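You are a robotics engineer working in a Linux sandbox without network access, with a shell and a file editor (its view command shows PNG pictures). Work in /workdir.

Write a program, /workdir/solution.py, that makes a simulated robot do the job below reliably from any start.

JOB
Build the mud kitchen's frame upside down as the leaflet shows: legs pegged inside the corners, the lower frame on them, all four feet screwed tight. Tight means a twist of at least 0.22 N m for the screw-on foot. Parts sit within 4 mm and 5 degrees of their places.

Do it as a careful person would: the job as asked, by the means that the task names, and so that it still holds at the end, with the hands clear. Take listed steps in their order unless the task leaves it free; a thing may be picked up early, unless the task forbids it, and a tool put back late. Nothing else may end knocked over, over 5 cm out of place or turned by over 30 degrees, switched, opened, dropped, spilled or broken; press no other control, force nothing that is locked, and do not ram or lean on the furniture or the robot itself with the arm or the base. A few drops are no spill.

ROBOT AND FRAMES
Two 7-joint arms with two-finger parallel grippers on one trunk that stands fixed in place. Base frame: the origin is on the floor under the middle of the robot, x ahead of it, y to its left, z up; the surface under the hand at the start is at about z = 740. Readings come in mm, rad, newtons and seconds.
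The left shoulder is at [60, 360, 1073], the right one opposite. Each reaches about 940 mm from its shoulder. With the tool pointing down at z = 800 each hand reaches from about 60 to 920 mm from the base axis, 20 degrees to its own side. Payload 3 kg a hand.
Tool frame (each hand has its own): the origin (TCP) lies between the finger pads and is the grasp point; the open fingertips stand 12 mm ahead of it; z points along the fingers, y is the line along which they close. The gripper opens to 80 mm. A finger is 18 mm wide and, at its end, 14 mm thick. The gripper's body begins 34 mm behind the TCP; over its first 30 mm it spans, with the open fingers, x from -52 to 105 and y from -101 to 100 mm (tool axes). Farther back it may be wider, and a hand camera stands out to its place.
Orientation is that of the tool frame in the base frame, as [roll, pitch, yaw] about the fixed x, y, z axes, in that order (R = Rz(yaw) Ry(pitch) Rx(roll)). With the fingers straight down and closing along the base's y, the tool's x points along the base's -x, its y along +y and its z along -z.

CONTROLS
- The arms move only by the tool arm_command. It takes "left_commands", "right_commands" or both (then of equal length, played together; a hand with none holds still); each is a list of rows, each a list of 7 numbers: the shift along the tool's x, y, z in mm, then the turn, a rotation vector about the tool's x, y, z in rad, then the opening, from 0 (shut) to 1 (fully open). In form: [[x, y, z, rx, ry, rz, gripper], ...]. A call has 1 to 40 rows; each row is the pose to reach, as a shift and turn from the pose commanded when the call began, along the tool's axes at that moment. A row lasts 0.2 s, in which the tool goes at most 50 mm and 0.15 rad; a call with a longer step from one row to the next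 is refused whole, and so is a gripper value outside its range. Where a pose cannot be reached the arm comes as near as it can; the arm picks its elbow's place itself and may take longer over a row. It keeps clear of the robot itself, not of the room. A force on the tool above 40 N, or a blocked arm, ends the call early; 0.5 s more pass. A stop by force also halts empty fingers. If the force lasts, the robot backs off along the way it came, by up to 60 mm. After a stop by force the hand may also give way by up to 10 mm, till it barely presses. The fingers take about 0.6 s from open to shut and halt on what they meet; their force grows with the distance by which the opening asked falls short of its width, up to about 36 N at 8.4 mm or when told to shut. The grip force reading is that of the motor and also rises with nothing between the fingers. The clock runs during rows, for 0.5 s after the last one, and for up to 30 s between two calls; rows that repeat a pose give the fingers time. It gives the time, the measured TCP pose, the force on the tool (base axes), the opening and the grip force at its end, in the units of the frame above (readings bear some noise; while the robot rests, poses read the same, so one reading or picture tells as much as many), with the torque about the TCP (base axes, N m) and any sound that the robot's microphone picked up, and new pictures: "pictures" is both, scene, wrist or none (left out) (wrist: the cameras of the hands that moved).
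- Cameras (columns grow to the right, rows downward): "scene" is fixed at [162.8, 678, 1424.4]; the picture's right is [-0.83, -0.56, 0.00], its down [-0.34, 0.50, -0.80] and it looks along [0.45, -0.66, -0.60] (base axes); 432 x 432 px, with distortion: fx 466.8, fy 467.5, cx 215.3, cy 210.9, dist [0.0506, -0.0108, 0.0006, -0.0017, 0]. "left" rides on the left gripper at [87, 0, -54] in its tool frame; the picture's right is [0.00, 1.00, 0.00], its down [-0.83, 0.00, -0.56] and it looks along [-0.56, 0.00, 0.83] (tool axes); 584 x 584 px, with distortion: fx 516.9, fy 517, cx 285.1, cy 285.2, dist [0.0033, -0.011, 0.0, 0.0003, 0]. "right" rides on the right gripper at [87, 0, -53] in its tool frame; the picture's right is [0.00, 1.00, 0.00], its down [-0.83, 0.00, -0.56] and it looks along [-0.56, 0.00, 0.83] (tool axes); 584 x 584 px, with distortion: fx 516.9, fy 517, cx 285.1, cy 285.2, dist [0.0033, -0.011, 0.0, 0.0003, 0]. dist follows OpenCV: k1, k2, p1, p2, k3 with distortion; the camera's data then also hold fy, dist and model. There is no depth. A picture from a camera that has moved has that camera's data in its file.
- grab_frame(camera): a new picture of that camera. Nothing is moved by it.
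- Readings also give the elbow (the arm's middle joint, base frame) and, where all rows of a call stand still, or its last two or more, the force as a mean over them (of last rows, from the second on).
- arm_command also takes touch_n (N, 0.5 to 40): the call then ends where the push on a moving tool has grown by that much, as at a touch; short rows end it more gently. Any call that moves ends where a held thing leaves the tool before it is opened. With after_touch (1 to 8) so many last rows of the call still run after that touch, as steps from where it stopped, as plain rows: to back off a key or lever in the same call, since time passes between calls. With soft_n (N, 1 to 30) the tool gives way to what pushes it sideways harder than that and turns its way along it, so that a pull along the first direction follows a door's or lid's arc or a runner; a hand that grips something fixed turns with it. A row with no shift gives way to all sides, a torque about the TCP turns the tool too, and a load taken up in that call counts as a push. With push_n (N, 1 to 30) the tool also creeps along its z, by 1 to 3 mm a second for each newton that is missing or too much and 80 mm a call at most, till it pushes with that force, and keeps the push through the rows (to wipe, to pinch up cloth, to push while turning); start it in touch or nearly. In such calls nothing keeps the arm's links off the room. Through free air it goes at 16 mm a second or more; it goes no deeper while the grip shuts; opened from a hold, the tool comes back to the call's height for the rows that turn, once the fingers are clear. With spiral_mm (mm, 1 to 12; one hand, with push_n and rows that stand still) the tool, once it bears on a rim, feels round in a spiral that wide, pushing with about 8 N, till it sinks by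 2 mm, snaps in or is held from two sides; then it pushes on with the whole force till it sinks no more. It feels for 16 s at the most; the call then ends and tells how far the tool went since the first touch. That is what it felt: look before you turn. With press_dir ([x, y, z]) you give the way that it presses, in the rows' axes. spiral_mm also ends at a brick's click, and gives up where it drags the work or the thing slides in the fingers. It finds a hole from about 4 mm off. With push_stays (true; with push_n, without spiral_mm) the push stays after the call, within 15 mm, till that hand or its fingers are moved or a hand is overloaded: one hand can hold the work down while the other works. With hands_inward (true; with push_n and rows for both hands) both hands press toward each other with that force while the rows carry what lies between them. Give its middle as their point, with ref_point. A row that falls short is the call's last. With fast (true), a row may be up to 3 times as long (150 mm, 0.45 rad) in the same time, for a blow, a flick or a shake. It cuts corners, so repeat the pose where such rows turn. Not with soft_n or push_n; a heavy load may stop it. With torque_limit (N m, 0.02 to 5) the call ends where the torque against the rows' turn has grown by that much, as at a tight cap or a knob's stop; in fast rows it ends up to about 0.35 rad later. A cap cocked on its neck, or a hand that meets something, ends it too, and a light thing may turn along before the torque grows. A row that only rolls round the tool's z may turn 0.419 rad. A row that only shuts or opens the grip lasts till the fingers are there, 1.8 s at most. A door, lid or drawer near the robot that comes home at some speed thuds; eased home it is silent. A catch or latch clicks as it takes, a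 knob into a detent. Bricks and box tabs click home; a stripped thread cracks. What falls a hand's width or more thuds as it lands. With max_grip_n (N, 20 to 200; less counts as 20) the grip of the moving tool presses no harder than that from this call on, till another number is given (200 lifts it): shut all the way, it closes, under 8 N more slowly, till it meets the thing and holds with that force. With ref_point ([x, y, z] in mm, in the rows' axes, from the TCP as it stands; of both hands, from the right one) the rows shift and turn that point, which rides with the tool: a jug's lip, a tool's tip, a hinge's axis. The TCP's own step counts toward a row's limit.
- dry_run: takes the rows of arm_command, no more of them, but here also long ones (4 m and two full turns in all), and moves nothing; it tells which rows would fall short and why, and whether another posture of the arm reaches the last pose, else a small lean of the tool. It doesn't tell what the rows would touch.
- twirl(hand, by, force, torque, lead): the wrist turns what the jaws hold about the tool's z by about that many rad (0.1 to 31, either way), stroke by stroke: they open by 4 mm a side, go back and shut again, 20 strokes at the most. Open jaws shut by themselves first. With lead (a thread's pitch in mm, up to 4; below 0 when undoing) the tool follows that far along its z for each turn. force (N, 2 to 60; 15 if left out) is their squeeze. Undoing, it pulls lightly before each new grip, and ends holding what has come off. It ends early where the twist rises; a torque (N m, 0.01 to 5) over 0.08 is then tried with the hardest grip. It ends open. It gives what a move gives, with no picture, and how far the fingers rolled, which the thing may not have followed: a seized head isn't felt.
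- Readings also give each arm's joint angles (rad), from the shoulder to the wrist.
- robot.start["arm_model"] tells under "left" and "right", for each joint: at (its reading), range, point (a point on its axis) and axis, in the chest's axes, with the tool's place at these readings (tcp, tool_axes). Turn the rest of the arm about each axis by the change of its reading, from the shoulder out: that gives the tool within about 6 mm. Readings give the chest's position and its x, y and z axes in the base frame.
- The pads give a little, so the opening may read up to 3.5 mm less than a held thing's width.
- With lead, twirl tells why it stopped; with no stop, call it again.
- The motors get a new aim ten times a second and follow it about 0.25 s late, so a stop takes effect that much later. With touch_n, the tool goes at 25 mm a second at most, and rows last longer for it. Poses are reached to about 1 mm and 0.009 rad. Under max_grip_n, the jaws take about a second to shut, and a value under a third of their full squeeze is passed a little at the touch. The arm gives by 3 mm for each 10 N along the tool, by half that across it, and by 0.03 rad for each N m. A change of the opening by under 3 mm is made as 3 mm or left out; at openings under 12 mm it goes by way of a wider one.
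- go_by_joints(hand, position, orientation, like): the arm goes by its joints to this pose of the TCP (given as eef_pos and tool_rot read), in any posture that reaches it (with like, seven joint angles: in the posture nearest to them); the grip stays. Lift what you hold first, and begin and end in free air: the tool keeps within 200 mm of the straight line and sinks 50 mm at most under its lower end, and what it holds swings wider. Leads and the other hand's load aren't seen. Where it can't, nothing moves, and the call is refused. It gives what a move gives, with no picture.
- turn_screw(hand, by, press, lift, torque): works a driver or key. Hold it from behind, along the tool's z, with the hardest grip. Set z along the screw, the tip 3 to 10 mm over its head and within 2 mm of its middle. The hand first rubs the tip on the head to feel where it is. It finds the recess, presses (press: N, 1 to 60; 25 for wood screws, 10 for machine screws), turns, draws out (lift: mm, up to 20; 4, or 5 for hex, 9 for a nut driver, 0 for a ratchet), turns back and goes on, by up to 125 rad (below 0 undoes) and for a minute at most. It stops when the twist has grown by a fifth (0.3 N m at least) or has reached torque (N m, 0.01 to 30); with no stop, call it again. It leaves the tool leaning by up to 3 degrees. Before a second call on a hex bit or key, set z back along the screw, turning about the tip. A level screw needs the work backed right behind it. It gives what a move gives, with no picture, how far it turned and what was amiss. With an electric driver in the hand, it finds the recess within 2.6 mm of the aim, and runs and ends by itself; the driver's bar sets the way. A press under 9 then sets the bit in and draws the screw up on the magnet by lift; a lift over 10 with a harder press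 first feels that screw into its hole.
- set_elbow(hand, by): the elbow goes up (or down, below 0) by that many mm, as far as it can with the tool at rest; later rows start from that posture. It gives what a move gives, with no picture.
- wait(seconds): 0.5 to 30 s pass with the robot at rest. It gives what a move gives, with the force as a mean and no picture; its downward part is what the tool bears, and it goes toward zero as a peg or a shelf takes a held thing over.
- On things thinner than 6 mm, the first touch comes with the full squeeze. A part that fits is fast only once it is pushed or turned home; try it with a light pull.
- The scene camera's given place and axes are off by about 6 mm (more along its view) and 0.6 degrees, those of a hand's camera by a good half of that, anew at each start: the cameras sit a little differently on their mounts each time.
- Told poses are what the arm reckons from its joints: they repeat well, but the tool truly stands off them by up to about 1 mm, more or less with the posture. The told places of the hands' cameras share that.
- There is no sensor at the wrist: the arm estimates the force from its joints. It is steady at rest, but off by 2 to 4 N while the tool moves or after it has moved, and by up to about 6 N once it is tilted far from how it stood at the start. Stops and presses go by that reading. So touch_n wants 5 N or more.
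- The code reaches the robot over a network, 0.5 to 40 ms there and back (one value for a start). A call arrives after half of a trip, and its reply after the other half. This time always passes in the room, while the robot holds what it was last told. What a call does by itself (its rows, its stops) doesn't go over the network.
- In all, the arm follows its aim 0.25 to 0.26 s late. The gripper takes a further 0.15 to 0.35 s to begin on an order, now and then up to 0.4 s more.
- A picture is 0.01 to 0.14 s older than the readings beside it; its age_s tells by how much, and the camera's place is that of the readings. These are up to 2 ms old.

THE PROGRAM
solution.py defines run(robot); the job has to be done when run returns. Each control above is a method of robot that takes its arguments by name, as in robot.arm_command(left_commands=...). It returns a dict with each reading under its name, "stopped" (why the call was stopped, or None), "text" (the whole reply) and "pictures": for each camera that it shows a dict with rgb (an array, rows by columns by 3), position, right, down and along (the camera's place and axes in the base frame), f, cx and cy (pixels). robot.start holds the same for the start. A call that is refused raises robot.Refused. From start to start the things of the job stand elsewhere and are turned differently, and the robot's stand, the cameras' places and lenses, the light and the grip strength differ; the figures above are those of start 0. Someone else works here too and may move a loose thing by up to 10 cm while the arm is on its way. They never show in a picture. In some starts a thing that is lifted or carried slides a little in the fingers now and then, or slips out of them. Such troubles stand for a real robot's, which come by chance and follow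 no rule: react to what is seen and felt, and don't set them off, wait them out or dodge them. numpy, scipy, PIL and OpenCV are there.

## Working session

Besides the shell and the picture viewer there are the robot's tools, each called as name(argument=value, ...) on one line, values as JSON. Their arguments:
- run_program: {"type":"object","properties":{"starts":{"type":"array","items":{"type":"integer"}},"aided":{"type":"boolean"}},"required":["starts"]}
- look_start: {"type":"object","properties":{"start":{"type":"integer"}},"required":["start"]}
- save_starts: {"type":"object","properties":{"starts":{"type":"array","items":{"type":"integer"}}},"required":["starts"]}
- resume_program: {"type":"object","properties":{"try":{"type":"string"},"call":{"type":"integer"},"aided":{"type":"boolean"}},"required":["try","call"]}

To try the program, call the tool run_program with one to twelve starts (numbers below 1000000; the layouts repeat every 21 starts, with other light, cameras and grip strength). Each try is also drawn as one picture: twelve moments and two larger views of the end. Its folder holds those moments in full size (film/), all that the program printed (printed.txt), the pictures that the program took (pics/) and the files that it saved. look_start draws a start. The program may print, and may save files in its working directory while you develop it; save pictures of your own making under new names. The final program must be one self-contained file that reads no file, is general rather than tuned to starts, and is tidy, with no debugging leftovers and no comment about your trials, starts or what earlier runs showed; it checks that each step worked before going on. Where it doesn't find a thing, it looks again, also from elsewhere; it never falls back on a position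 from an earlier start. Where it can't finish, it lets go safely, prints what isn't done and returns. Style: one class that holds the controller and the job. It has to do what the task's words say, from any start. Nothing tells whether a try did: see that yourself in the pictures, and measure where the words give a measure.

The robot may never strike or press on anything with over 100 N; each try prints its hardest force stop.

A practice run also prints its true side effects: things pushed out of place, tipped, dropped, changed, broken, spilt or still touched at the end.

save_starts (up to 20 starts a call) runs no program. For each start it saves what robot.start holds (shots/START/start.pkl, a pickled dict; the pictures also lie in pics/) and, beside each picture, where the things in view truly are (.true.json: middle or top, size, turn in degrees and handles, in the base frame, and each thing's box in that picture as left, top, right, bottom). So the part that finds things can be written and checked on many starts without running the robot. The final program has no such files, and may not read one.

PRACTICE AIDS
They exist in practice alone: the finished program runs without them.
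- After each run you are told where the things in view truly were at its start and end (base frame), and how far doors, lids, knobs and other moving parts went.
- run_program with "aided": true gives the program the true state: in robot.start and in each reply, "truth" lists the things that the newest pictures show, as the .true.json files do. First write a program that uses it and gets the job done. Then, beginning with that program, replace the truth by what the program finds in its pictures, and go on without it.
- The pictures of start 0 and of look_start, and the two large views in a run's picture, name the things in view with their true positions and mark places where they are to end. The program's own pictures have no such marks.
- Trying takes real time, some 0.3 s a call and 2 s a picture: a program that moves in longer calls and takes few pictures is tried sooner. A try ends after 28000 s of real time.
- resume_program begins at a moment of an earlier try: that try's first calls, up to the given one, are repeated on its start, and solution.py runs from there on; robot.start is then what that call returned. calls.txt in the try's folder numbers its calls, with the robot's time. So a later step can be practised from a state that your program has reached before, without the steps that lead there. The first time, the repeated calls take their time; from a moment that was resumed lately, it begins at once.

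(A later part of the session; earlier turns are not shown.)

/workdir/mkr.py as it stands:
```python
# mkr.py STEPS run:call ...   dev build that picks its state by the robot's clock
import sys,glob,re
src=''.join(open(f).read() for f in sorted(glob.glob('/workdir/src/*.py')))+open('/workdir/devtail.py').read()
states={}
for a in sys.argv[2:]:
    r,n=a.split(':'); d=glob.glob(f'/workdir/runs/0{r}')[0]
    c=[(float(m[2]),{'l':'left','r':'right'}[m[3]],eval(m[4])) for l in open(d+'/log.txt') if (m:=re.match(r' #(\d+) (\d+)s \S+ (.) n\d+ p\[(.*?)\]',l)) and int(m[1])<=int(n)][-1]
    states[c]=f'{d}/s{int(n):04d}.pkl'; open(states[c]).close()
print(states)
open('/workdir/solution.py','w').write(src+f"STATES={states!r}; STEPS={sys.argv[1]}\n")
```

View /workdir/tmp/a.png

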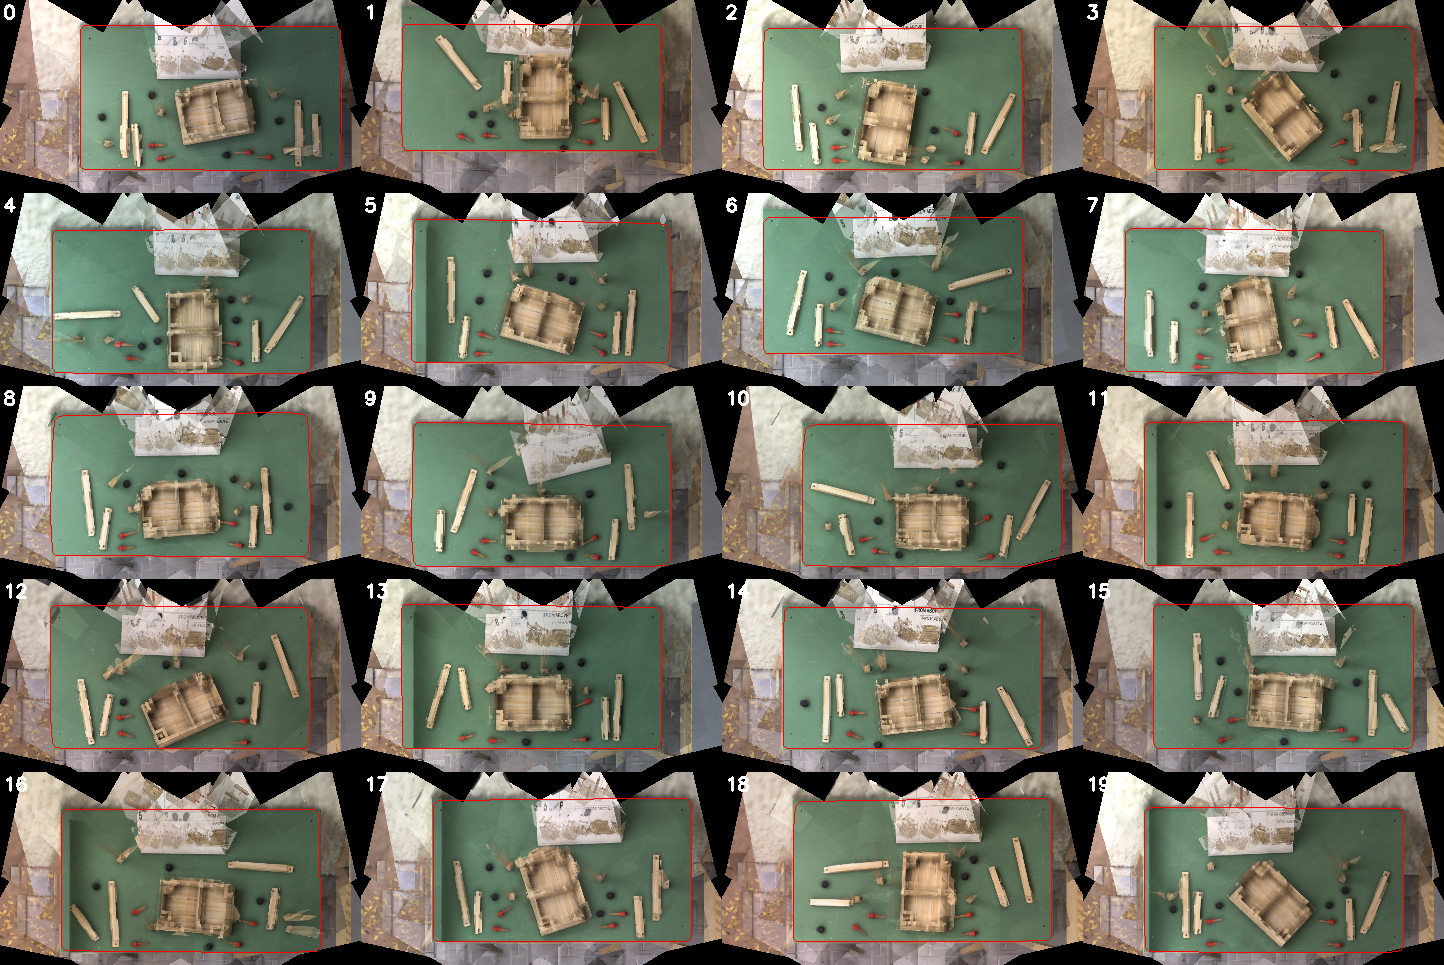

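```bash
cd /workdir; python3 - <<'E'
import cv2,json,numpy as np
d='/workdir/runs/043_start71/pics/'
ims=[cv2.imread(d+n+'_left.png') for n in ('368','374','376')]
cv2.imwrite('tmp/a.png',np.hstack(ims))
for n in ('368','374','376'): print(json.load(open(d+n+'_left.json')))
E
```

```text
{'position': [504.8, 275.0, 1253.2], 'right': [-0.8665, 0.4993, -0.0033], 'down': [0.4121, 0.7189, 0.5599], 'along': [0.2819, 0.4838, -0.8285], 'f': 516.9, 'cx': 285.1, 'cy': 285.2, 'fy': 517.0, 'dist': [0.0033, -0.011, 0.0, 0.0003, 0], 'model': 'radial', 'age_s': 0.035}
{'position': [576.0, 691.5, 1253.3], 'right': [0.4983, 0.867, 0.0055], 'down': [0.7165, -0.4153, 0.5605], 'along': [0.4882, -0.2754, -0.8282], 'f': 516.9, 'cx': 285.1, 'cy': 285.2, 'fy': 517.0, 'dist': [0.0033, -0.011, 0.0, 0.0003, 0], 'model': 'radial', 'age_s': 0.038}
{'position': [325.6, 644.4, 1254.3], 'right': [0.4982, 0.8671, -0.0019], 'down': [0.7182, -0.4113, 0.5612], 'along': [0.4859, -0.2809, -0.8277], 'f': 516.9, 'cx': 285.1, 'cy': 285.2, 'fy': 517.0, 'dist': [0.0033, -0.011, 0.0, 0.0003, 0], 'model': 'radial', 'age_s': 0.04}
```

View /workdir/tmp/a.png

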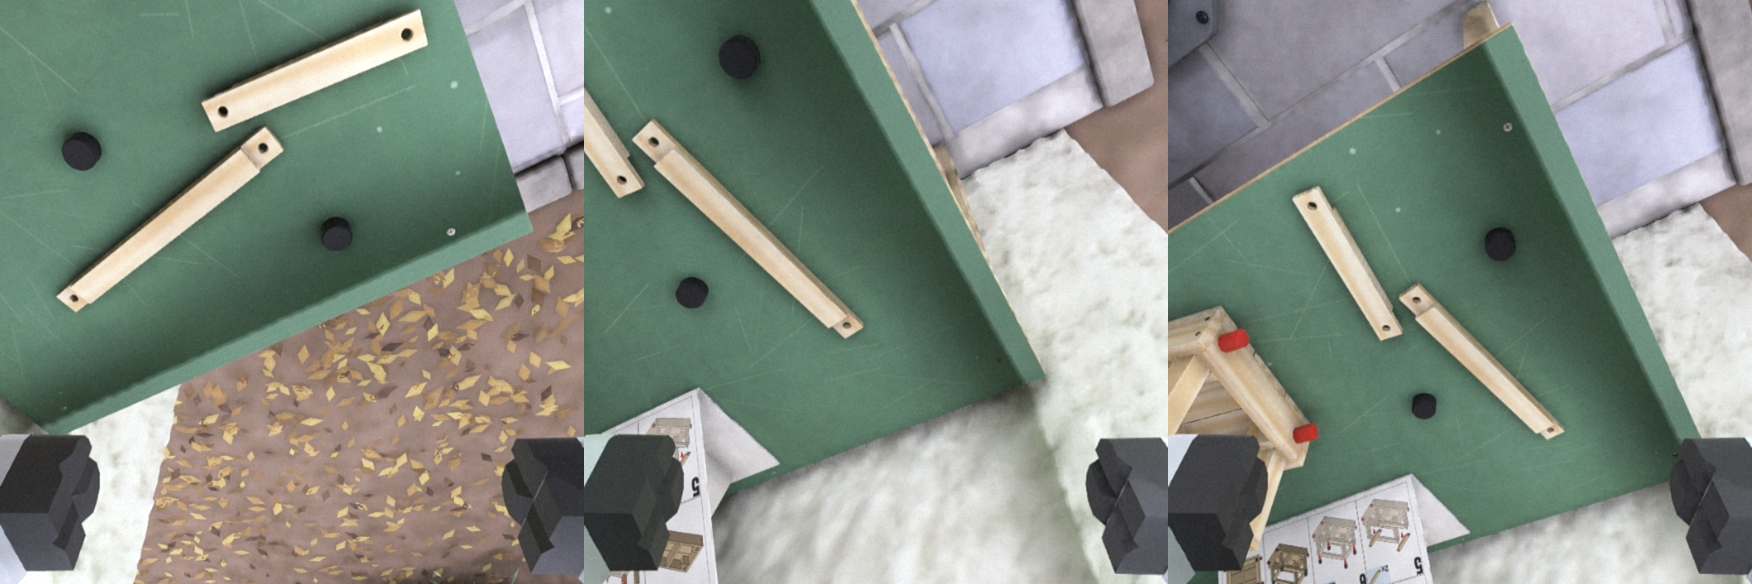

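```bash
cd /workdir; python3 - <<'E'
import json,numpy as np
d='/workdir/runs/043_start71/pics/'
for n,pts in (('368',[(520,213),(250,328),(530,231)]),('374',[(306,150),(430,377),(460,374)]),('376',[(316,43),(440,290),(345,27)])):
    c=json.load(open(d+n+'_left.json'))
    for u,v in pts:
        r=np.array(c['along'])+np.array(c['right'])*(u-c['cx'])/c['f']+np.array(c['down'])*(v-c['cy'])/c['f']
        print(n,(np.array(c['position'])+r*(740-c['position'][2])/r[2]).round())
E
python3 mkr.py 3
```

```text
368 [409. 620. 740.]
368 [751. 609. 740.]
368 [406. 647. 740.]
374 [745. 622. 740.]
374 [1109.  617.  740.]
374 [1124.  654.  740.]
376 [410. 627. 740.]
376 [727. 629. 740.]
376 [411. 656. 740.]
{}
```

run_program(starts=[73,74,75,76,77,78,79,80,81,82,84,85], aided=true)

```text
start 73: the program ran to its end; ended at 1441 s after 904 calls; force stops 1, the hardest at 40 N; side effects: none; picture: runs/044_start73/film.png
truly, at the start (base frame, mm): upturned top frame middle [575.0, -150.0, 773.0], turned -90.0 degrees; pine leg middle [704.0, 68.0, 839.0], turned -159.0 degrees; red locking peg middle [433.0, 106.0, 751.0], turned -25.0 degrees; pine leg middle [766.0, -347.0, 839.0], turned -162.0 degrees; red locking peg middle [405.0, -416.0, 751.0], turned 0.0 degrees; pine leg middle [744.0, -146.0, 839.0], turned 101.0 degrees; red locking peg middle [589.0, -405.0, 751.0], turned 16.0 degrees; pine leg middle [559.0, 370.0, 839.0], turned -85.0 degrees; red locking peg middle [497.0, 174.0, 751.0], turned -2.0 degrees; long lower rail middle [721.0, 297.0, 749.0], turned -104.0 degrees; short lower rail middle [517.0, 278.0, 749.0], turned 11.0 degrees; long lower rail middle [641.0, -658.0, 749.0], turned 152.0 degrees; short lower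 rail middle [514.0, -519.0, 749.0], turned -8.0 degrees; screw-on foot middle [418.0, 17.0, 750.0], turned -2.0 degrees; screw-on foot middle [861.0, -496.0, 750.0], turned 109.0 degrees; screw-on foot middle [774.0, -289.0, 750.0], turned 61.0 degrees
truly, at the end (base frame, mm): upturned top frame middle [576.0, -148.0, 773.0], turned -90.0 degrees; pine leg middle [664.0, 0.0, 850.0], turned -92.0 degrees; pine leg middle [487.0, -297.0, 850.0], turned -92.0 degrees; red locking peg middle [487.0, -315.0, 780.0], turned 9.0 degrees; pine leg middle [664.0, -297.0, 850.0], turned 88.0 degrees; red locking peg middle [665.0, -315.0, 780.0], turned 171.0 degrees; red locking peg middle [663.0, 18.0, 780.0], turned 171.0 degrees; long lower rail middle [664.0, -148.0, 929.0], turned 90.0 degrees; short lower rail middle [575.0, 0.0, 929.0], turned 0.0 degrees; long lower rail middle [486.0, -149.0, 929.0], turned -90.0 degrees; short lower rail middle [576.0, -297.0, 929.0], turned -180.0 degrees; screw-on foot middle [664.0, -297.0, 948.0], turned -43.0 degrees; screw-on foot middle [487.0, -297.0, 949.0], turned -167.0 degrees; screw-on foot middle [664.0, 1.0, 948.0], turned -52.0 degrees
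setback: the leg isn't between the fingers as it should be
setback: the leg isn't between the fingers as it should be
setback: the short rail doesn't go all the way down
done
seated 16 clock 1441 real 3594

start 74: the program ran to its end; ended at 1065 s after 649 calls; force stops 0; side effects: none; picture: runs/044_start74/film.png
truly, at the start (base frame, mm): upturned top frame middle [580.0, -71.0, 773.0], turned -95.0 degrees; pine leg middle [565.0, 192.0, 839.0], turned 50.0 degrees; red locking peg middle [431.0, 203.0, 751.0], turned -17.0 degrees; pine leg middle [817.0, -51.0, 839.0], turned -178.0 degrees; red locking peg middle [417.0, -352.0, 751.0], turned -24.0 degrees; pine leg middle [709.0, -307.0, 839.0], turned 112.0 degrees; red locking peg middle [487.0, -364.0, 751.0], turned -26.0 degrees; pine leg middle [802.0, 71.0, 839.0], turned 168.0 degrees; red locking peg middle [507.0, 278.0, 751.0], turned 6.0 degrees; long lower rail middle [565.0, 371.0, 749.0], turned -1.0 degrees; short lower rail middle [833.0, 219.0, 749.0], turned 25.0 degrees; long lower rail middle [534.0, -508.0, 749.0], turned -6.0 degrees; short lower rail middle [613.0, -442.0, 749.0], turned -2.0 degrees; screw-on foot middle [667.0, 477.0, 750.0], turned -84.0 degrees; screw-on foot middle [763.0, -511.0, 750.0], turned 78.0 degrees; screw-on foot middle [764.0, -304.0, 750.0], turned 78.0 degrees
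truly, at the end (base frame, mm): upturned top frame middle [579.0, -71.0, 773.0], turned -94.0 degrees; pine leg middle [502.0, 84.0, 850.0], turned 84.0 degrees; red locking peg middle [504.0, 102.0, 780.0], turned 3.0 degrees; pine leg middle [656.0, -226.0, 850.0], turned -96.0 degrees; red locking peg middle [478.0, -230.0, 780.0], turned 4.0 degrees; pine leg middle [479.0, -213.0, 850.0], turned 86.0 degrees; red locking peg middle [654.0, -243.0, 780.0], turned 5.0 degrees; pine leg middle [678.0, 71.0, 850.0], turned 84.0 degrees; red locking peg middle [680.0, 88.0, 780.0], turned 166.0 degrees; long lower rail middle [490.0, -65.0, 929.0], turned -94.0 degrees; short lower rail middle [590.0, 77.0, 929.0], turned -4.0 degrees; long lower rail middle [668.0, -77.0, 929.0], turned 86.0 degrees; short lower rail middle [568.0, -219.0, 929.0], turned -4.0 degrees; screw-on foot middle [502.0, 84.0, 948.0], turned -89.0 degrees; screw-on foot middle [479.0, -214.0, 948.0], turned -40.0 degrees; screw-on foot middle [656.0, -226.0, 948.0], turned -127.0 degrees
done
seated 16 clock 1065 real 3019

start 75: the program ran to its end; ended at 1141 s after 690 calls; force stops 0; side effects: none; picture: runs/044_start75/film.png
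truly, at the start (base frame, mm): upturned top frame middle [595.0, -13.0, 773.0], turned -66.0 degrees; pine leg middle [777.0, 368.0, 839.0], turned -143.0 degrees; red locking peg middle [484.0, 270.0, 751.0], turned -28.0 degrees; pine leg middle [832.0, 13.0, 839.0], turned -19.0 degrees; red locking peg middle [445.0, -299.0, 751.0], turned -12.0 degrees; pine leg middle [870.0, -299.0, 839.0], turned -105.0 degrees; red locking peg middle [549.0, -293.0, 751.0], turned -11.0 degrees; pine leg middle [799.0, 299.0, 839.0], turned 169.0 degrees; red locking peg middle [572.0, 276.0, 751.0], turned -7.0 degrees; long lower rail middle [598.0, 471.0, 749.0], turned 10.0 degrees; short lower rail middle [580.0, 373.0, 749.0], turned -11.0 degrees; long lower rail middle [823.0, -523.0, 749.0], turned -160.0 degrees; short lower rail middle [638.0, -377.0, 749.0], turned -5.0 degrees; screw-on foot middle [829.0, 72.0, 750.0], turned 89.0 degrees; screw-on foot middle [651.0, -301.0, 750.0], turned -127.0 degrees; screw-on foot middle [824.0, -409.0, 750.0], turned 37.0 degrees
truly, at the end (base frame, mm): upturned top frame middle [599.0, -4.0, 773.0], turned -91.0 degrees; pine leg middle [514.0, 146.0, 850.0], turned 87.0 degrees; red locking peg middle [514.0, 164.0, 780.0], turned 8.0 degrees; pine leg middle [507.0, -151.0, 850.0], turned -93.0 degrees; red locking peg middle [508.0, -169.0, 780.0], turned 170.0 degrees; pine leg middle [684.0, -155.0, 850.0], turned -93.0 degrees; red locking peg middle [684.0, -172.0, 780.0], turned 170.0 degrees; pine leg middle [690.0, 143.0, 850.0], turned -92.0 degrees; red locking peg middle [690.0, 160.0, 780.0], turned 170.0 degrees; short lower rail middle [602.0, 144.0, 929.0], turned -2.0 degrees; long lower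 rail middle [687.0, -7.0, 929.0], turned -91.0 degrees; short lower rail middle [597.0, -153.0, 929.0], turned 179.0 degrees; screw-on foot middle [690.0, 143.0, 948.0], turned -38.0 degrees; screw-on foot middle [684.0, -155.0, 948.0], turned -107.0 degrees
done
seated 16 clock 1141 real 3064

start 76: the program ran to its end; ended at 1158 s after 711 calls; force stops 0; side effects: none; picture: runs/044_start76/film.png
truly, at the start (base frame, mm): upturned top frame middle [625.0, 50.0, 773.0], turned -90.0 degrees; pine leg middle [806.0, 195.0, 839.0], turned -98.0 degrees; red locking peg middle [474.0, 369.0, 751.0], turned 3.0 degrees; pine leg middle [796.0, -12.0, 839.0], turned -157.0 degrees; red locking peg middle [460.0, -193.0, 751.0], turned -10.0 degrees; pine leg middle [700.0, -223.0, 839.0], turned 75.0 degrees; red locking peg middle [636.0, -204.0, 751.0], turned 10.0 degrees; pine leg middle [712.0, 267.0, 839.0], turned -42.0 degrees; red locking peg middle [452.0, 225.0, 751.0], turned -18.0 degrees; long lower rail middle [673.0, 512.0, 749.0], turned -16.0 degrees; short lower rail middle [708.0, 388.0, 749.0], turned 11.0 degrees; long lower rail middle [618.0, -383.0, 749.0], turned -3.0 degrees; short lower rail middle [565.0, -322.0, 749.0], turned 1.0 degrees; screw-on foot middle [824.0, 87.0, 750.0], turned 6.0 degrees; screw-on foot middle [840.0, -198.0, 750.0], turned -39.0 degrees; screw-on foot middle [821.0, -92.0, 750.0], turned -102.0 degrees
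truly, at the end (base frame, mm): upturned top frame middle [625.0, 49.0, 773.0], turned -90.0 degrees; pine leg middle [714.0, 197.0, 849.0], turned -92.0 degrees; red locking peg middle [538.0, 215.0, 780.0], turned 9.0 degrees; pine leg middle [537.0, -100.0, 850.0], turned 88.0 degrees; red locking peg middle [537.0, -117.0, 780.0], turned 170.0 degrees; pine leg middle [713.0, -100.0, 849.0], turned 89.0 degrees; red locking peg middle [714.0, -118.0, 780.0], turned 171.0 degrees; pine leg middle [537.0, 197.0, 849.0], turned -92.0 degrees; red locking peg middle [715.0, 215.0, 780.0], turned 9.0 degrees; long lower rail middle [714.0, 50.0, 929.0], turned -90.0 degrees; short lower rail middle [626.0, 197.0, 929.0], turned 0.0 degrees; long lower rail middle [537.0, 48.0, 929.0], turned -90.0 degrees; short lower rail middle [625.0, -99.0, 929.0], turned -179.0 degrees; screw-on foot middle [714.0, 197.0, 948.0], turned 56.0 degrees; screw-on foot middle [713.0, -100.0, 948.0], turned 140.0 degrees; screw-on foot middle [537.0, -100.0, 948.0], turned 22.0 degrees
done
seated 16 clock 1158 real 3332

start 77: the program ran to its end; ended at 1480 s after 913 calls; force stops 0; side effects: none; picture: runs/044_start77/film.png
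truly, at the start (base frame, mm): upturned top frame middle [620.0, -64.0, 773.0], turned -84.0 degrees; pine leg middle [819.0, 94.0, 839.0], turned 19.0 degrees; red locking peg middle [477.0, 238.0, 751.0], turned -35.0 degrees; pine leg middle [804.0, -312.0, 839.0], turned 101.0 degrees; red locking peg middle [488.0, -332.0, 751.0], turned -15.0 degrees; pine leg middle [938.0, -306.0, 839.0], turned -131.0 degrees; red locking peg middle [611.0, -332.0, 751.0], turned -21.0 degrees; pine leg middle [809.0, 175.0, 839.0], turned -88.0 degrees; red locking peg middle [590.0, 222.0, 751.0], turned -18.0 degrees; long lower rail middle [610.0, 379.0, 749.0], turned -1.0 degrees; short lower rail middle [676.0, 313.0, 749.0], turned 3.0 degrees; long lower rail middle [574.0, -560.0, 749.0], turned 28.0 degrees; short lower rail middle [543.0, -405.0, 749.0], turned 180.0 degrees; screw-on foot middle [639.0, 486.0, 750.0], turned 115.0 degrees; screw-on foot middle [816.0, -199.0, 750.0], turned -132.0 degrees; screw-on foot middle [687.0, -305.0, 750.0], turned -127.0 degrees
truly, at the end (base frame, mm): upturned top frame middle [620.0, -67.0, 773.0], turned -84.0 degrees; pine leg middle [692.0, 90.0, 850.0], turned -86.0 degrees; red locking peg middle [515.0, 90.0, 780.0], turned 15.0 degrees; pine leg middle [547.0, -223.0, 850.0], turned 94.0 degrees; red locking peg middle [549.0, -241.0, 780.0], turned 177.0 degrees; pine leg middle [723.0, -205.0, 850.0], turned 94.0 degrees; red locking peg middle [725.0, -223.0, 780.0], turned 179.0 degrees; pine leg middle [516.0, 72.0, 850.0], turned -86.0 degrees; red locking peg middle [690.0, 108.0, 780.0], turned 177.0 degrees; long lower rail middle [707.0, -58.0, 929.0], turned -84.0 degrees; short lower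 rail middle [605.0, 81.0, 929.0], turned 5.0 degrees; long lower rail middle [532.0, -75.0, 929.0], turned 96.0 degrees; short lower rail middle [635.0, -214.0, 929.0], turned 6.0 degrees; screw-on foot middle [692.0, 90.0, 948.0], turned 154.0 degrees; screw-on foot middle [723.0, -205.0, 948.0], turned 109.0 degrees; screw-on foot middle [547.0, -223.0, 948.0], turned 24.0 degrees
setback: the leg isn't between the fingers as it should be
setback: the leg isn't between the fingers as it should be
setback: the short rail isn't between the fingers as it should be
done
seated 16 clock 1480 real 3634

start 78: the program ran to its end; ended at 1183 s after 696 calls; force stops 0; side effects: none; picture: runs/044_start78/film.png
truly, at the start (base frame, mm): upturned top frame middle [633.0, -114.0, 773.0], turned -94.0 degrees; pine leg middle [555.0, 334.0, 839.0], turned -81.0 degrees; red locking peg middle [465.0, 186.0, 751.0], turned 5.0 degrees; pine leg middle [725.0, -342.0, 839.0], turned 163.0 degrees; red locking peg middle [459.0, -420.0, 751.0], turned -11.0 degrees; pine leg middle [834.0, -382.0, 839.0], turned -118.0 degrees; red locking peg middle [503.0, -360.0, 751.0], turned -10.0 degrees; pine leg middle [804.0, 61.0, 839.0], turned -168.0 degrees; red locking peg middle [558.0, 135.0, 751.0], turned -4.0 degrees; long lower rail middle [820.0, 332.0, 749.0], turned 2.0 degrees; short lower rail middle [669.0, 231.0, 749.0], turned 167.0 degrees; long lower rail middle [639.0, -542.0, 749.0], turned 179.0 degrees; short lower rail middle [589.0, -651.0, 749.0], turned 29.0 degrees; screw-on foot middle [847.0, 217.0, 750.0], turned 89.0 degrees; screw-on foot middle [446.0, -102.0, 750.0], turned -42.0 degrees; screw-on foot middle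 [739.0, -466.0, 750.0], turned 94.0 degrees
truly, at the end (base frame, mm): upturned top frame middle [632.0, -115.0, 773.0], turned -94.0 degrees; pine leg middle [555.0, 39.0, 849.0], turned -96.0 degrees; red locking peg middle [556.0, 57.0, 780.0], turned 167.0 degrees; pine leg middle [533.0, -257.0, 850.0], turned 84.0 degrees; red locking peg middle [531.0, -275.0, 780.0], turned 5.0 degrees; pine leg middle [709.0, -270.0, 850.0], turned 84.0 degrees; red locking peg middle [708.0, -288.0, 780.0], turned 5.0 degrees; pine leg middle [731.0, 26.0, 849.0], turned 84.0 degrees; red locking peg middle [732.0, 44.0, 780.0], turned 167.0 degrees; long lower rail middle [544.0, -110.0, 929.0], turned -94.0 degrees; short lower rail middle [643.0, 32.0, 929.0], turned 176.0 degrees; long lower rail middle [720.0, -123.0, 929.0], turned -94.0 degrees; short lower rail middle [621.0, -264.0, 929.0], turned -4.0 degrees; screw-on foot middle [555.0, 39.0, 948.0], turned -178.0 degrees; screw-on foot middle [533.0, -257.0, 948.0], turned 135.0 degrees; screw-on foot middle [709.0, -270.0, 948.0], turned -77.0 degrees
setback: a short rail isn't where it was
done
seated 16 clock 1182 real 3299

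start 79: the program ran to its end; ended at 1148 s after 692 calls; force stops 0; side effects: none; picture: runs/044_start79/film.png
truly, at the start (base frame, mm): upturned top frame middle [579.0, -85.0, 773.0], turned -95.0 degrees; pine leg middle [487.0, 146.0, 839.0], turned -52.0 degrees; red locking peg middle [402.0, 199.0, 751.0], turned -11.0 degrees; pine leg middle [537.0, -529.0, 839.0], turned -151.0 degrees; red locking peg middle [407.0, -264.0, 751.0], turned -25.0 degrees; pine leg middle [476.0, -542.0, 839.0], turned -22.0 degrees; red locking peg middle [511.0, -337.0, 751.0], turned -29.0 degrees; pine leg middle [825.0, 302.0, 839.0], turned 153.0 degrees; red locking peg middle [573.0, 202.0, 751.0], turned 15.0 degrees; long lower rail middle [551.0, 335.0, 749.0], turned 3.0 degrees; short lower rail middle [509.0, 476.0, 749.0], turned -145.0 degrees; long lower rail middle [784.0, -401.0, 749.0], turned -94.0 degrees; short lower rail middle [577.0, -460.0, 749.0], turned -8.0 degrees; screw-on foot middle [781.0, 56.0, 750.0], turned -97.0 degrees; screw-on foot middle [389.0, -143.0, 750.0], turned 89.0 degrees; screw-on foot middle [617.0, -398.0, 750.0], turned 89.0 degrees
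truly, at the end (base frame, mm): upturned top frame middle [578.0, -85.0, 773.0], turned -96.0 degrees; pine leg middle [505.0, 71.0, 850.0], turned -98.0 degrees; red locking peg middle [507.0, 89.0, 780.0], turned 3.0 degrees; pine leg middle [651.0, -242.0, 849.0], turned -98.0 degrees; red locking peg middle [473.0, -242.0, 780.0], turned 3.0 degrees; pine leg middle [475.0, -224.0, 849.0], turned 82.0 degrees; red locking peg middle [649.0, -261.0, 780.0], turned 166.0 degrees; pine leg middle [681.0, 53.0, 850.0], turned 82.0 degrees; red locking peg middle [682.0, 71.0, 780.0], turned 165.0 degrees; long lower rail middle [491.0, -75.0, 929.0], turned -96.0 degrees; short lower rail middle [593.0, 63.0, 929.0], turned 174.0 degrees; long lower rail middle [666.0, -94.0, 929.0], turned -95.0 degrees; short lower rail middle [563.0, -233.0, 929.0], turned -6.0 degrees; screw-on foot middle [505.0, 71.0, 948.0], turned -99.0 degrees; screw-on foot middle [475.0, -224.0, 948.0], turned -110.0 degrees; screw-on foot middle [651.0, -242.0, 948.0], turned -131.0 degrees
setback: the peg isn't between the fingers as it should be
done
seated 16 clock 1148 real 3266

start 80: the program ran to its end; ended at 1338 s after 841 calls; force stops 0; side effects: none; picture: runs/044_start80/film.png
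truly, at the start (base frame, mm): upturned top frame middle [650.0, -60.0, 773.0], turned -162.0 degrees; pine leg middle [785.0, 159.0, 839.0], turned 147.0 degrees; pine leg middle [729.0, -295.0, 839.0], turned 132.0 degrees; red locking peg middle [489.0, -331.0, 751.0], turned -5.0 degrees; pine leg middle [691.0, -623.0, 839.0], turned 92.0 degrees; red locking peg middle [550.0, -382.0, 751.0], turned -12.0 degrees; pine leg middle [636.0, 146.0, 839.0], turned -2.0 degrees; long lower rail middle [652.0, 401.0, 749.0], turned -170.0 degrees; short lower rail middle [557.0, 321.0, 749.0], turned -1.0 degrees; long lower rail middle [680.0, -573.0, 749.0], turned -1.0 degrees; short lower rail middle [536.0, -486.0, 749.0], turned 4.0 degrees; screw-on foot middle [635.0, 234.0, 750.0], turned 67.0 degrees; screw-on foot middle [641.0, -346.0, 750.0], turned -95.0 degrees; screw-on foot middle [551.0, -294.0, 750.0], turned 25.0 degrees; screw-on foot middle [782.0, 261.0, 750.0], turned 71.0 degrees
truly, at the end (base frame, mm): upturned top frame middle [645.0, -43.0, 773.0], turned 108.0 degrees; pine leg middle [683.0, 125.0, 850.0], turned 106.0 degrees; red locking peg middle [509.0, 87.0, 780.0], turned 28.0 degrees; pine leg middle [776.0, -156.0, 850.0], turned 106.0 degrees; red locking peg middle [782.0, -174.0, 780.0], turned -171.0 degrees; pine leg middle [608.0, -212.0, 850.0], turned 107.0 degrees; red locking peg middle [614.0, -229.0, 780.0], turned -171.0 degrees; pine leg middle [515.0, 70.0, 850.0], turned -73.0 degrees; red locking peg middle [676.0, 143.0, 780.0], turned 28.0 degrees; long lower rail middle [730.0, -14.0, 929.0], turned -72.0 degrees; short lower rail middle [599.0, 98.0, 929.0], turned 19.0 degrees; long lower rail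 middle [562.0, -71.0, 929.0], turned 109.0 degrees; short lower rail middle [692.0, -184.0, 929.0], turned 18.0 degrees; screw-on foot middle [515.0, 70.0, 949.0], turned 147.0 degrees; screw-on foot middle [776.0, -156.0, 948.0], turned 73.0 degrees; screw-on foot middle [609.0, -212.0, 948.0], turned -148.0 degrees
setback: the peg isn't where it was
setback: the fingers met something on the way to the foot
setback: the fingers met something on the way to the foot
setback: the fingers met something on the way to the foot
done
seated 16 clock 1338 real 3339

start 81: the program ran to its end; ended at 1064 s after 636 calls; force stops 0; side effects: none; picture: runs/044_start81/film.png
truly, at the start (base frame, mm): upturned top frame middle [646.0, -115.0, 773.0], turned 177.0 degrees; pine leg middle [625.0, 225.0, 839.0], turned -84.0 degrees; red locking peg middle [470.0, 214.0, 751.0], turned -51.0 degrees; pine leg middle [620.0, -335.0, 839.0], turned -133.0 degrees; red locking peg middle [451.0, -326.0, 751.0], turned -8.0 degrees; pine leg middle [850.0, -289.0, 839.0], turned 129.0 degrees; red locking peg middle [541.0, -306.0, 751.0], turned -3.0 degrees; pine leg middle [714.0, 107.0, 839.0], turned 76.0 degrees; red locking peg middle [540.0, 127.0, 751.0], turned -21.0 degrees; long lower rail middle [784.0, 232.0, 749.0], turned 95.0 degrees; short lower rail middle [608.0, 361.0, 749.0], turned 88.0 degrees; long lower rail middle [766.0, -600.0, 749.0], turned -168.0 degrees; short lower rail middle [682.0, -480.0, 749.0], turned 19.0 degrees; screw-on foot middle [476.0, 409.0, 750.0], turned -130.0 degrees; screw-on foot middle [817.0, -356.0, 750.0], turned -65.0 degrees; screw-on foot middle [735.0, -312.0, 750.0], turned -115.0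 degrees
truly, at the end (base frame, mm): upturned top frame middle [558.0, -21.0, 773.0], turned 100.0 degrees; pine leg middle [445.0, 110.0, 849.0], turned -82.0 degrees; pine leg middle [496.0, -182.0, 850.0], turned -82.0 degrees; red locking peg middle [500.0, -200.0, 780.0], turned -179.0 degrees; pine leg middle [670.0, -152.0, 850.0], turned 98.0 degrees; red locking peg middle [673.0, -170.0, 780.0], turned 19.0 degrees; pine leg middle [619.0, 141.0, 849.0], turned 98.0 degrees; red locking peg middle [617.0, 159.0, 780.0], turned 18.0 degrees; long lower rail middle [644.0, -7.0, 929.0], turned 100.0 degrees; short lower rail middle [532.0, 125.0, 929.0], turned 10.0 degrees; long lower rail middle [471.0, -37.0, 929.0], turned -80.0 degrees; short lower rail middle [583.0, -167.0, 929.0], turned 10.0 degrees; screw-on foot middle [445.0, 110.0, 948.0], turned -118.0 degrees; screw-on foot middle [671.0, -152.0, 948.0], turned 126.0 degrees; screw-on foot middle [496.0, -182.0, 948.0], turned -142.0 degrees; screw-on foot middle [619.0, 141.0, 948.0], turned -145.0 degrees
done
seated 16 clock 1064 real 3050

start 82: the program ran to its end; ended at 1247 s after 763 calls; force stops 0; side effects: none; picture: runs/044_start82/film.png
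truly, at the start (base frame, mm): upturned top frame middle [596.0, -38.0, 773.0], turned -133.0 degrees; pine leg middle [635.0, 466.0, 839.0], turned -63.0 degrees; red locking peg middle [402.0, 245.0, 751.0], turned -13.0 degrees; pine leg middle [727.0, -397.0, 839.0], turned -32.0 degrees; red locking peg middle [400.0, -350.0, 751.0], turned -17.0 degrees; pine leg middle [787.0, -410.0, 839.0], turned 83.0 degrees; red locking peg middle [517.0, -314.0, 751.0], turned -20.0 degrees; pine leg middle [786.0, 265.0, 839.0], turned -82.0 degrees; red locking peg middle [519.0, 247.0, 751.0], turned -4.0 degrees; long lower rail middle [596.0, 390.0, 749.0], turned 1.0 degrees; short lower rail middle [556.0, 331.0, 749.0], turned -2.0 degrees; long lower rail middle [608.0, -556.0, 749.0], turned 157.0 degrees; short lower rail middle [525.0, -434.0, 749.0], turned 1.0 degrees; screw-on foot middle [572.0, 452.0, 750.0], turned 74.0 degrees; screw-on foot middle [595.0, -327.0, 750.0], turned -87.0 degrees; screw-on foot middle [668.0, -407.0, 750.0], turned 172.0 degrees
truly, at the end (base frame, mm): upturned top frame middle [600.0, -1.0, 773.0], turned -90.0 degrees; pine leg middle [512.0, 149.0, 850.0], turned -91.0 degrees; red locking peg middle [513.0, 166.0, 780.0], turned 9.0 degrees; pine leg middle [511.0, -149.0, 850.0], turned 88.0 degrees; red locking peg middle [511.0, -167.0, 780.0], turned 171.0 degrees; pine leg middle [688.0, -149.0, 850.0], turned 88.0 degrees; red locking peg middle [687.0, -167.0, 780.0], turned 9.0 degrees; pine leg middle [689.0, 148.0, 850.0], turned -92.0 degrees; red locking peg middle [689.0, 165.0, 780.0], turned 9.0 degrees; long lower rail middle [511.0, 0.0, 929.0], turned 90.0 degrees; short lower rail middle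 [601.0, 148.0, 929.0], turned 0.0 degrees; long lower rail middle [689.0, 0.0, 929.0], turned -90.0 degrees; short lower rail middle [600.0, -149.0, 929.0], turned 0.0 degrees; screw-on foot middle [512.0, 149.0, 948.0], turned 96.0 degrees; screw-on foot middle [511.0, -149.0, 949.0], turned 91.0 degrees; screw-on foot middle [687.0, -149.0, 948.0], turned 20.0 degrees
setback: a peg isn't where it was
setback: the peg isn't where it was
setback: the foot isn't between the fingers as it should be
done
seated 16 clock 1247 real 3085

start 84: the program ran to its end; ended at 1244 s after 773 calls; force stops 0; side effects: none; picture: runs/044_start84/film.png
truly, at the start (base frame, mm): upturned top frame middle [685.0, -171.0, 773.0], turned -80.0 degrees; pine leg middle [697.0, 98.0, 839.0], turned -18.0 degrees; red locking peg middle [474.0, 74.0, 751.0], turned -4.0 degrees; pine leg middle [781.0, -468.0, 839.0], turned -64.0 degrees; red locking peg middle [475.0, -414.0, 751.0], turned -15.0 degrees; pine leg middle [510.0, -527.0, 839.0], turned -164.0 degrees; red locking peg middle [499.0, -314.0, 751.0], turned -13.0 degrees; pine leg middle [545.0, 367.0, 839.0], turned -10.0 degrees; red locking peg middle [536.0, 115.0, 751.0], turned -11.0 degrees; long lower rail middle [639.0, 277.0, 749.0], turned 0.0 degrees; short lower rail middle [536.0, 217.0, 749.0], turned -176.0 degrees; long lower rail middle [594.0, -588.0, 749.0], turned 0.0 degrees; short lower rail middle [582.0, -675.0, 749.0], turned 2.0 degrees; screw-on foot middle [784.0, 143.0, 750.0], turned -59.0 degrees; screw-on foot middle [655.0, -490.0, 750.0], turned 143.0 degrees; screw-on foot middle [486.0, -231.0, 750.0], turned -150.0 degrees
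truly, at the end (base frame, mm): upturned top frame middle [679.0, -81.0, 773.0], turned -90.0 degrees; pine leg middle [768.0, 67.0, 850.0], turned -92.0 degrees; red locking peg middle [593.0, 86.0, 780.0], turned -172.0 degrees; pine leg middle [767.0, -230.0, 850.0], turned -92.0 degrees; red locking peg middle [590.0, -247.0, 780.0], turned 172.0 degrees; pine leg middle [590.0, -228.0, 850.0], turned -92.0 degrees; red locking peg middle [767.0, -248.0, 780.0], turned 9.0 degrees; pine leg middle [592.0, 68.0, 850.0], turned -92.0 degrees; red locking peg middle [769.0, 85.0, 780.0], turned 8.0 degrees; long lower rail middle [591.0, -80.0, 929.0], turned 90.0 degrees; short lower rail middle [681.0, 68.0, 929.0], turned -180.0 degrees; long lower rail middle [768.0, -80.0, 929.0], turned 89.0 degrees; short lower rail middle [678.0, -229.0, 929.0], turned 0.0 degrees; screw-on foot middle [768.0, 68.0, 948.0], turned -66.0 degrees; screw-on foot middle [767.0, -230.0, 949.0], turned -56.0 degrees; screw-on foot middle [590.0, -228.0, 948.0], turned 40.0 degrees
setback: the leg isn't between the fingers as it should be
setback: the peg isn't between the fingers as it should be
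done
seated 16 clock 1244 real 3208

start 85: the program ran to its end; ended at 1491 s after 903 calls; force stops 0; side effects: none; picture: runs/044_start85/film.png
truly, at the start (base frame, mm): upturned top frame middle [750.0, -12.0, 773.0], turned 0.0 degrees; pine leg middle [688.0, 146.0, 839.0], turned 56.0 degrees; red locking peg middle [570.0, 377.0, 751.0], turned -38.0 degrees; pine leg middle [783.0, -271.0, 839.0], turned -88.0 degrees; red locking peg middle [557.0, -210.0, 751.0], turned -25.0 degrees; pine leg middle [757.0, -197.0, 839.0], turned -36.0 degrees; red locking peg middle [652.0, -240.0, 751.0], turned -2.0 degrees; pine leg middle [716.0, 277.0, 839.0], turned -89.0 degrees; red locking peg middle [582.0, 250.0, 751.0], turned -20.0 degrees; long lower rail middle [943.0, 415.0, 749.0], turned -140.0 degrees; short lower rail middle [843.0, 170.0, 749.0], turned -2.0 degrees; long lower rail middle [700.0, -445.0, 749.0], turned -155.0 degrees; short lower rail middle [665.0, -322.0, 749.0], turned 1.0 degrees; screw-on foot middle [688.0, 346.0, 750.0], turned -96.0 degrees; screw-on foot middle [835.0, -191.0, 750.0], turned 105.0 degrees; screw-on foot middle [520.0, -109.0, 750.0], turned 148.0 degrees
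truly, at the end (base frame, mm): upturned top frame middle [642.0, 17.0, 773.0], turned -70.0 degrees; pine leg middle [676.0, 186.0, 850.0], turned 108.0 degrees; red locking peg middle [670.0, 203.0, 780.0], turned -169.0 degrees; pine leg middle [775.0, -94.0, 850.0], turned -72.0 degrees; red locking peg middle [614.0, -169.0, 780.0], turned 29.0 degrees; pine leg middle [608.0, -153.0, 850.0], turned 108.0 degrees; red locking peg middle [781.0, -111.0, 780.0], turned 28.0 degrees; pine leg middle [509.0, 127.0, 850.0], turned -72.0 degrees; red locking peg middle [503.0, 144.0, 780.0], turned -169.0 degrees; long lower rail middle [725.0, 45.0, 929.0], turned 110.0 degrees; short lower rail middle [592.0, 156.0, 929.0], turned 19.0 degrees; short lower rail middle [692.0, -123.0, 929.0], turned -161.0 degrees; screw-on foot middle [675.0, 186.0, 949.0], turned -72.0 degrees; screw-on foot middle [775.0, -94.0, 948.0], turned -28.0 degrees
setback: the long rail doesn't go all the way down
setback: the fingers met something on the way to the long rail
done
seated 16 clock 1491 real 3671
```

```bash
cd /workdir && ls && cat mkf.sh && ls runs | tail -20 && wc -l src/* bak/final_043.py
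```

```text
__pycache__
bak
base.py
dev.py
devtail.py
ex1.py
ex10.py
ex11.py
ex12.py
ex13.py
ex2.py
ex3.py
ex4.py
ex5.py
ex6.py
ex7.py
ex8.py
ex9.py
exlib.py
kin.py
kin.sh
kin2.py
layouts.py
mk.sh
mkf.sh
mkr.py
mont.py
mont2.py
pics
pk.py
runs
s0.py
sab.py
shots
show.py
solution.py
src
start0
stats.py
sub.py
sv.py
tmp
#!/bin/sh
# the final build
cd /workdir
{ cat src/00_head.py 2>/dev/null; cat src/10_motion.py src/20_vision.py src/30_find.py src/40_plan.py src/50_handle.py src/60_job.py src/70_run.py; printf '\n\ndef run(robot):\n    Builder(robot).build()\n'; } > solution.py
040_start67
040_start68
040_start69
040_start70
041_start65
042_start63
043_start71
043_start72
044_start73
044_start74
044_start75
044_start76
044_start77
044_start78
044_start79
044_start80
044_start81
044_start82
044_start84
044_start85
   323 src/00_head.py
   231 src/10_motion.py
   186 src/20_vision.py
   346 src/30_find.py
   369 src/40_plan.py
   246 src/50_handle.py
   317 src/60_job.py
    32 src/70_run.py
  2054 bak/final_043.py
  4104 total
```

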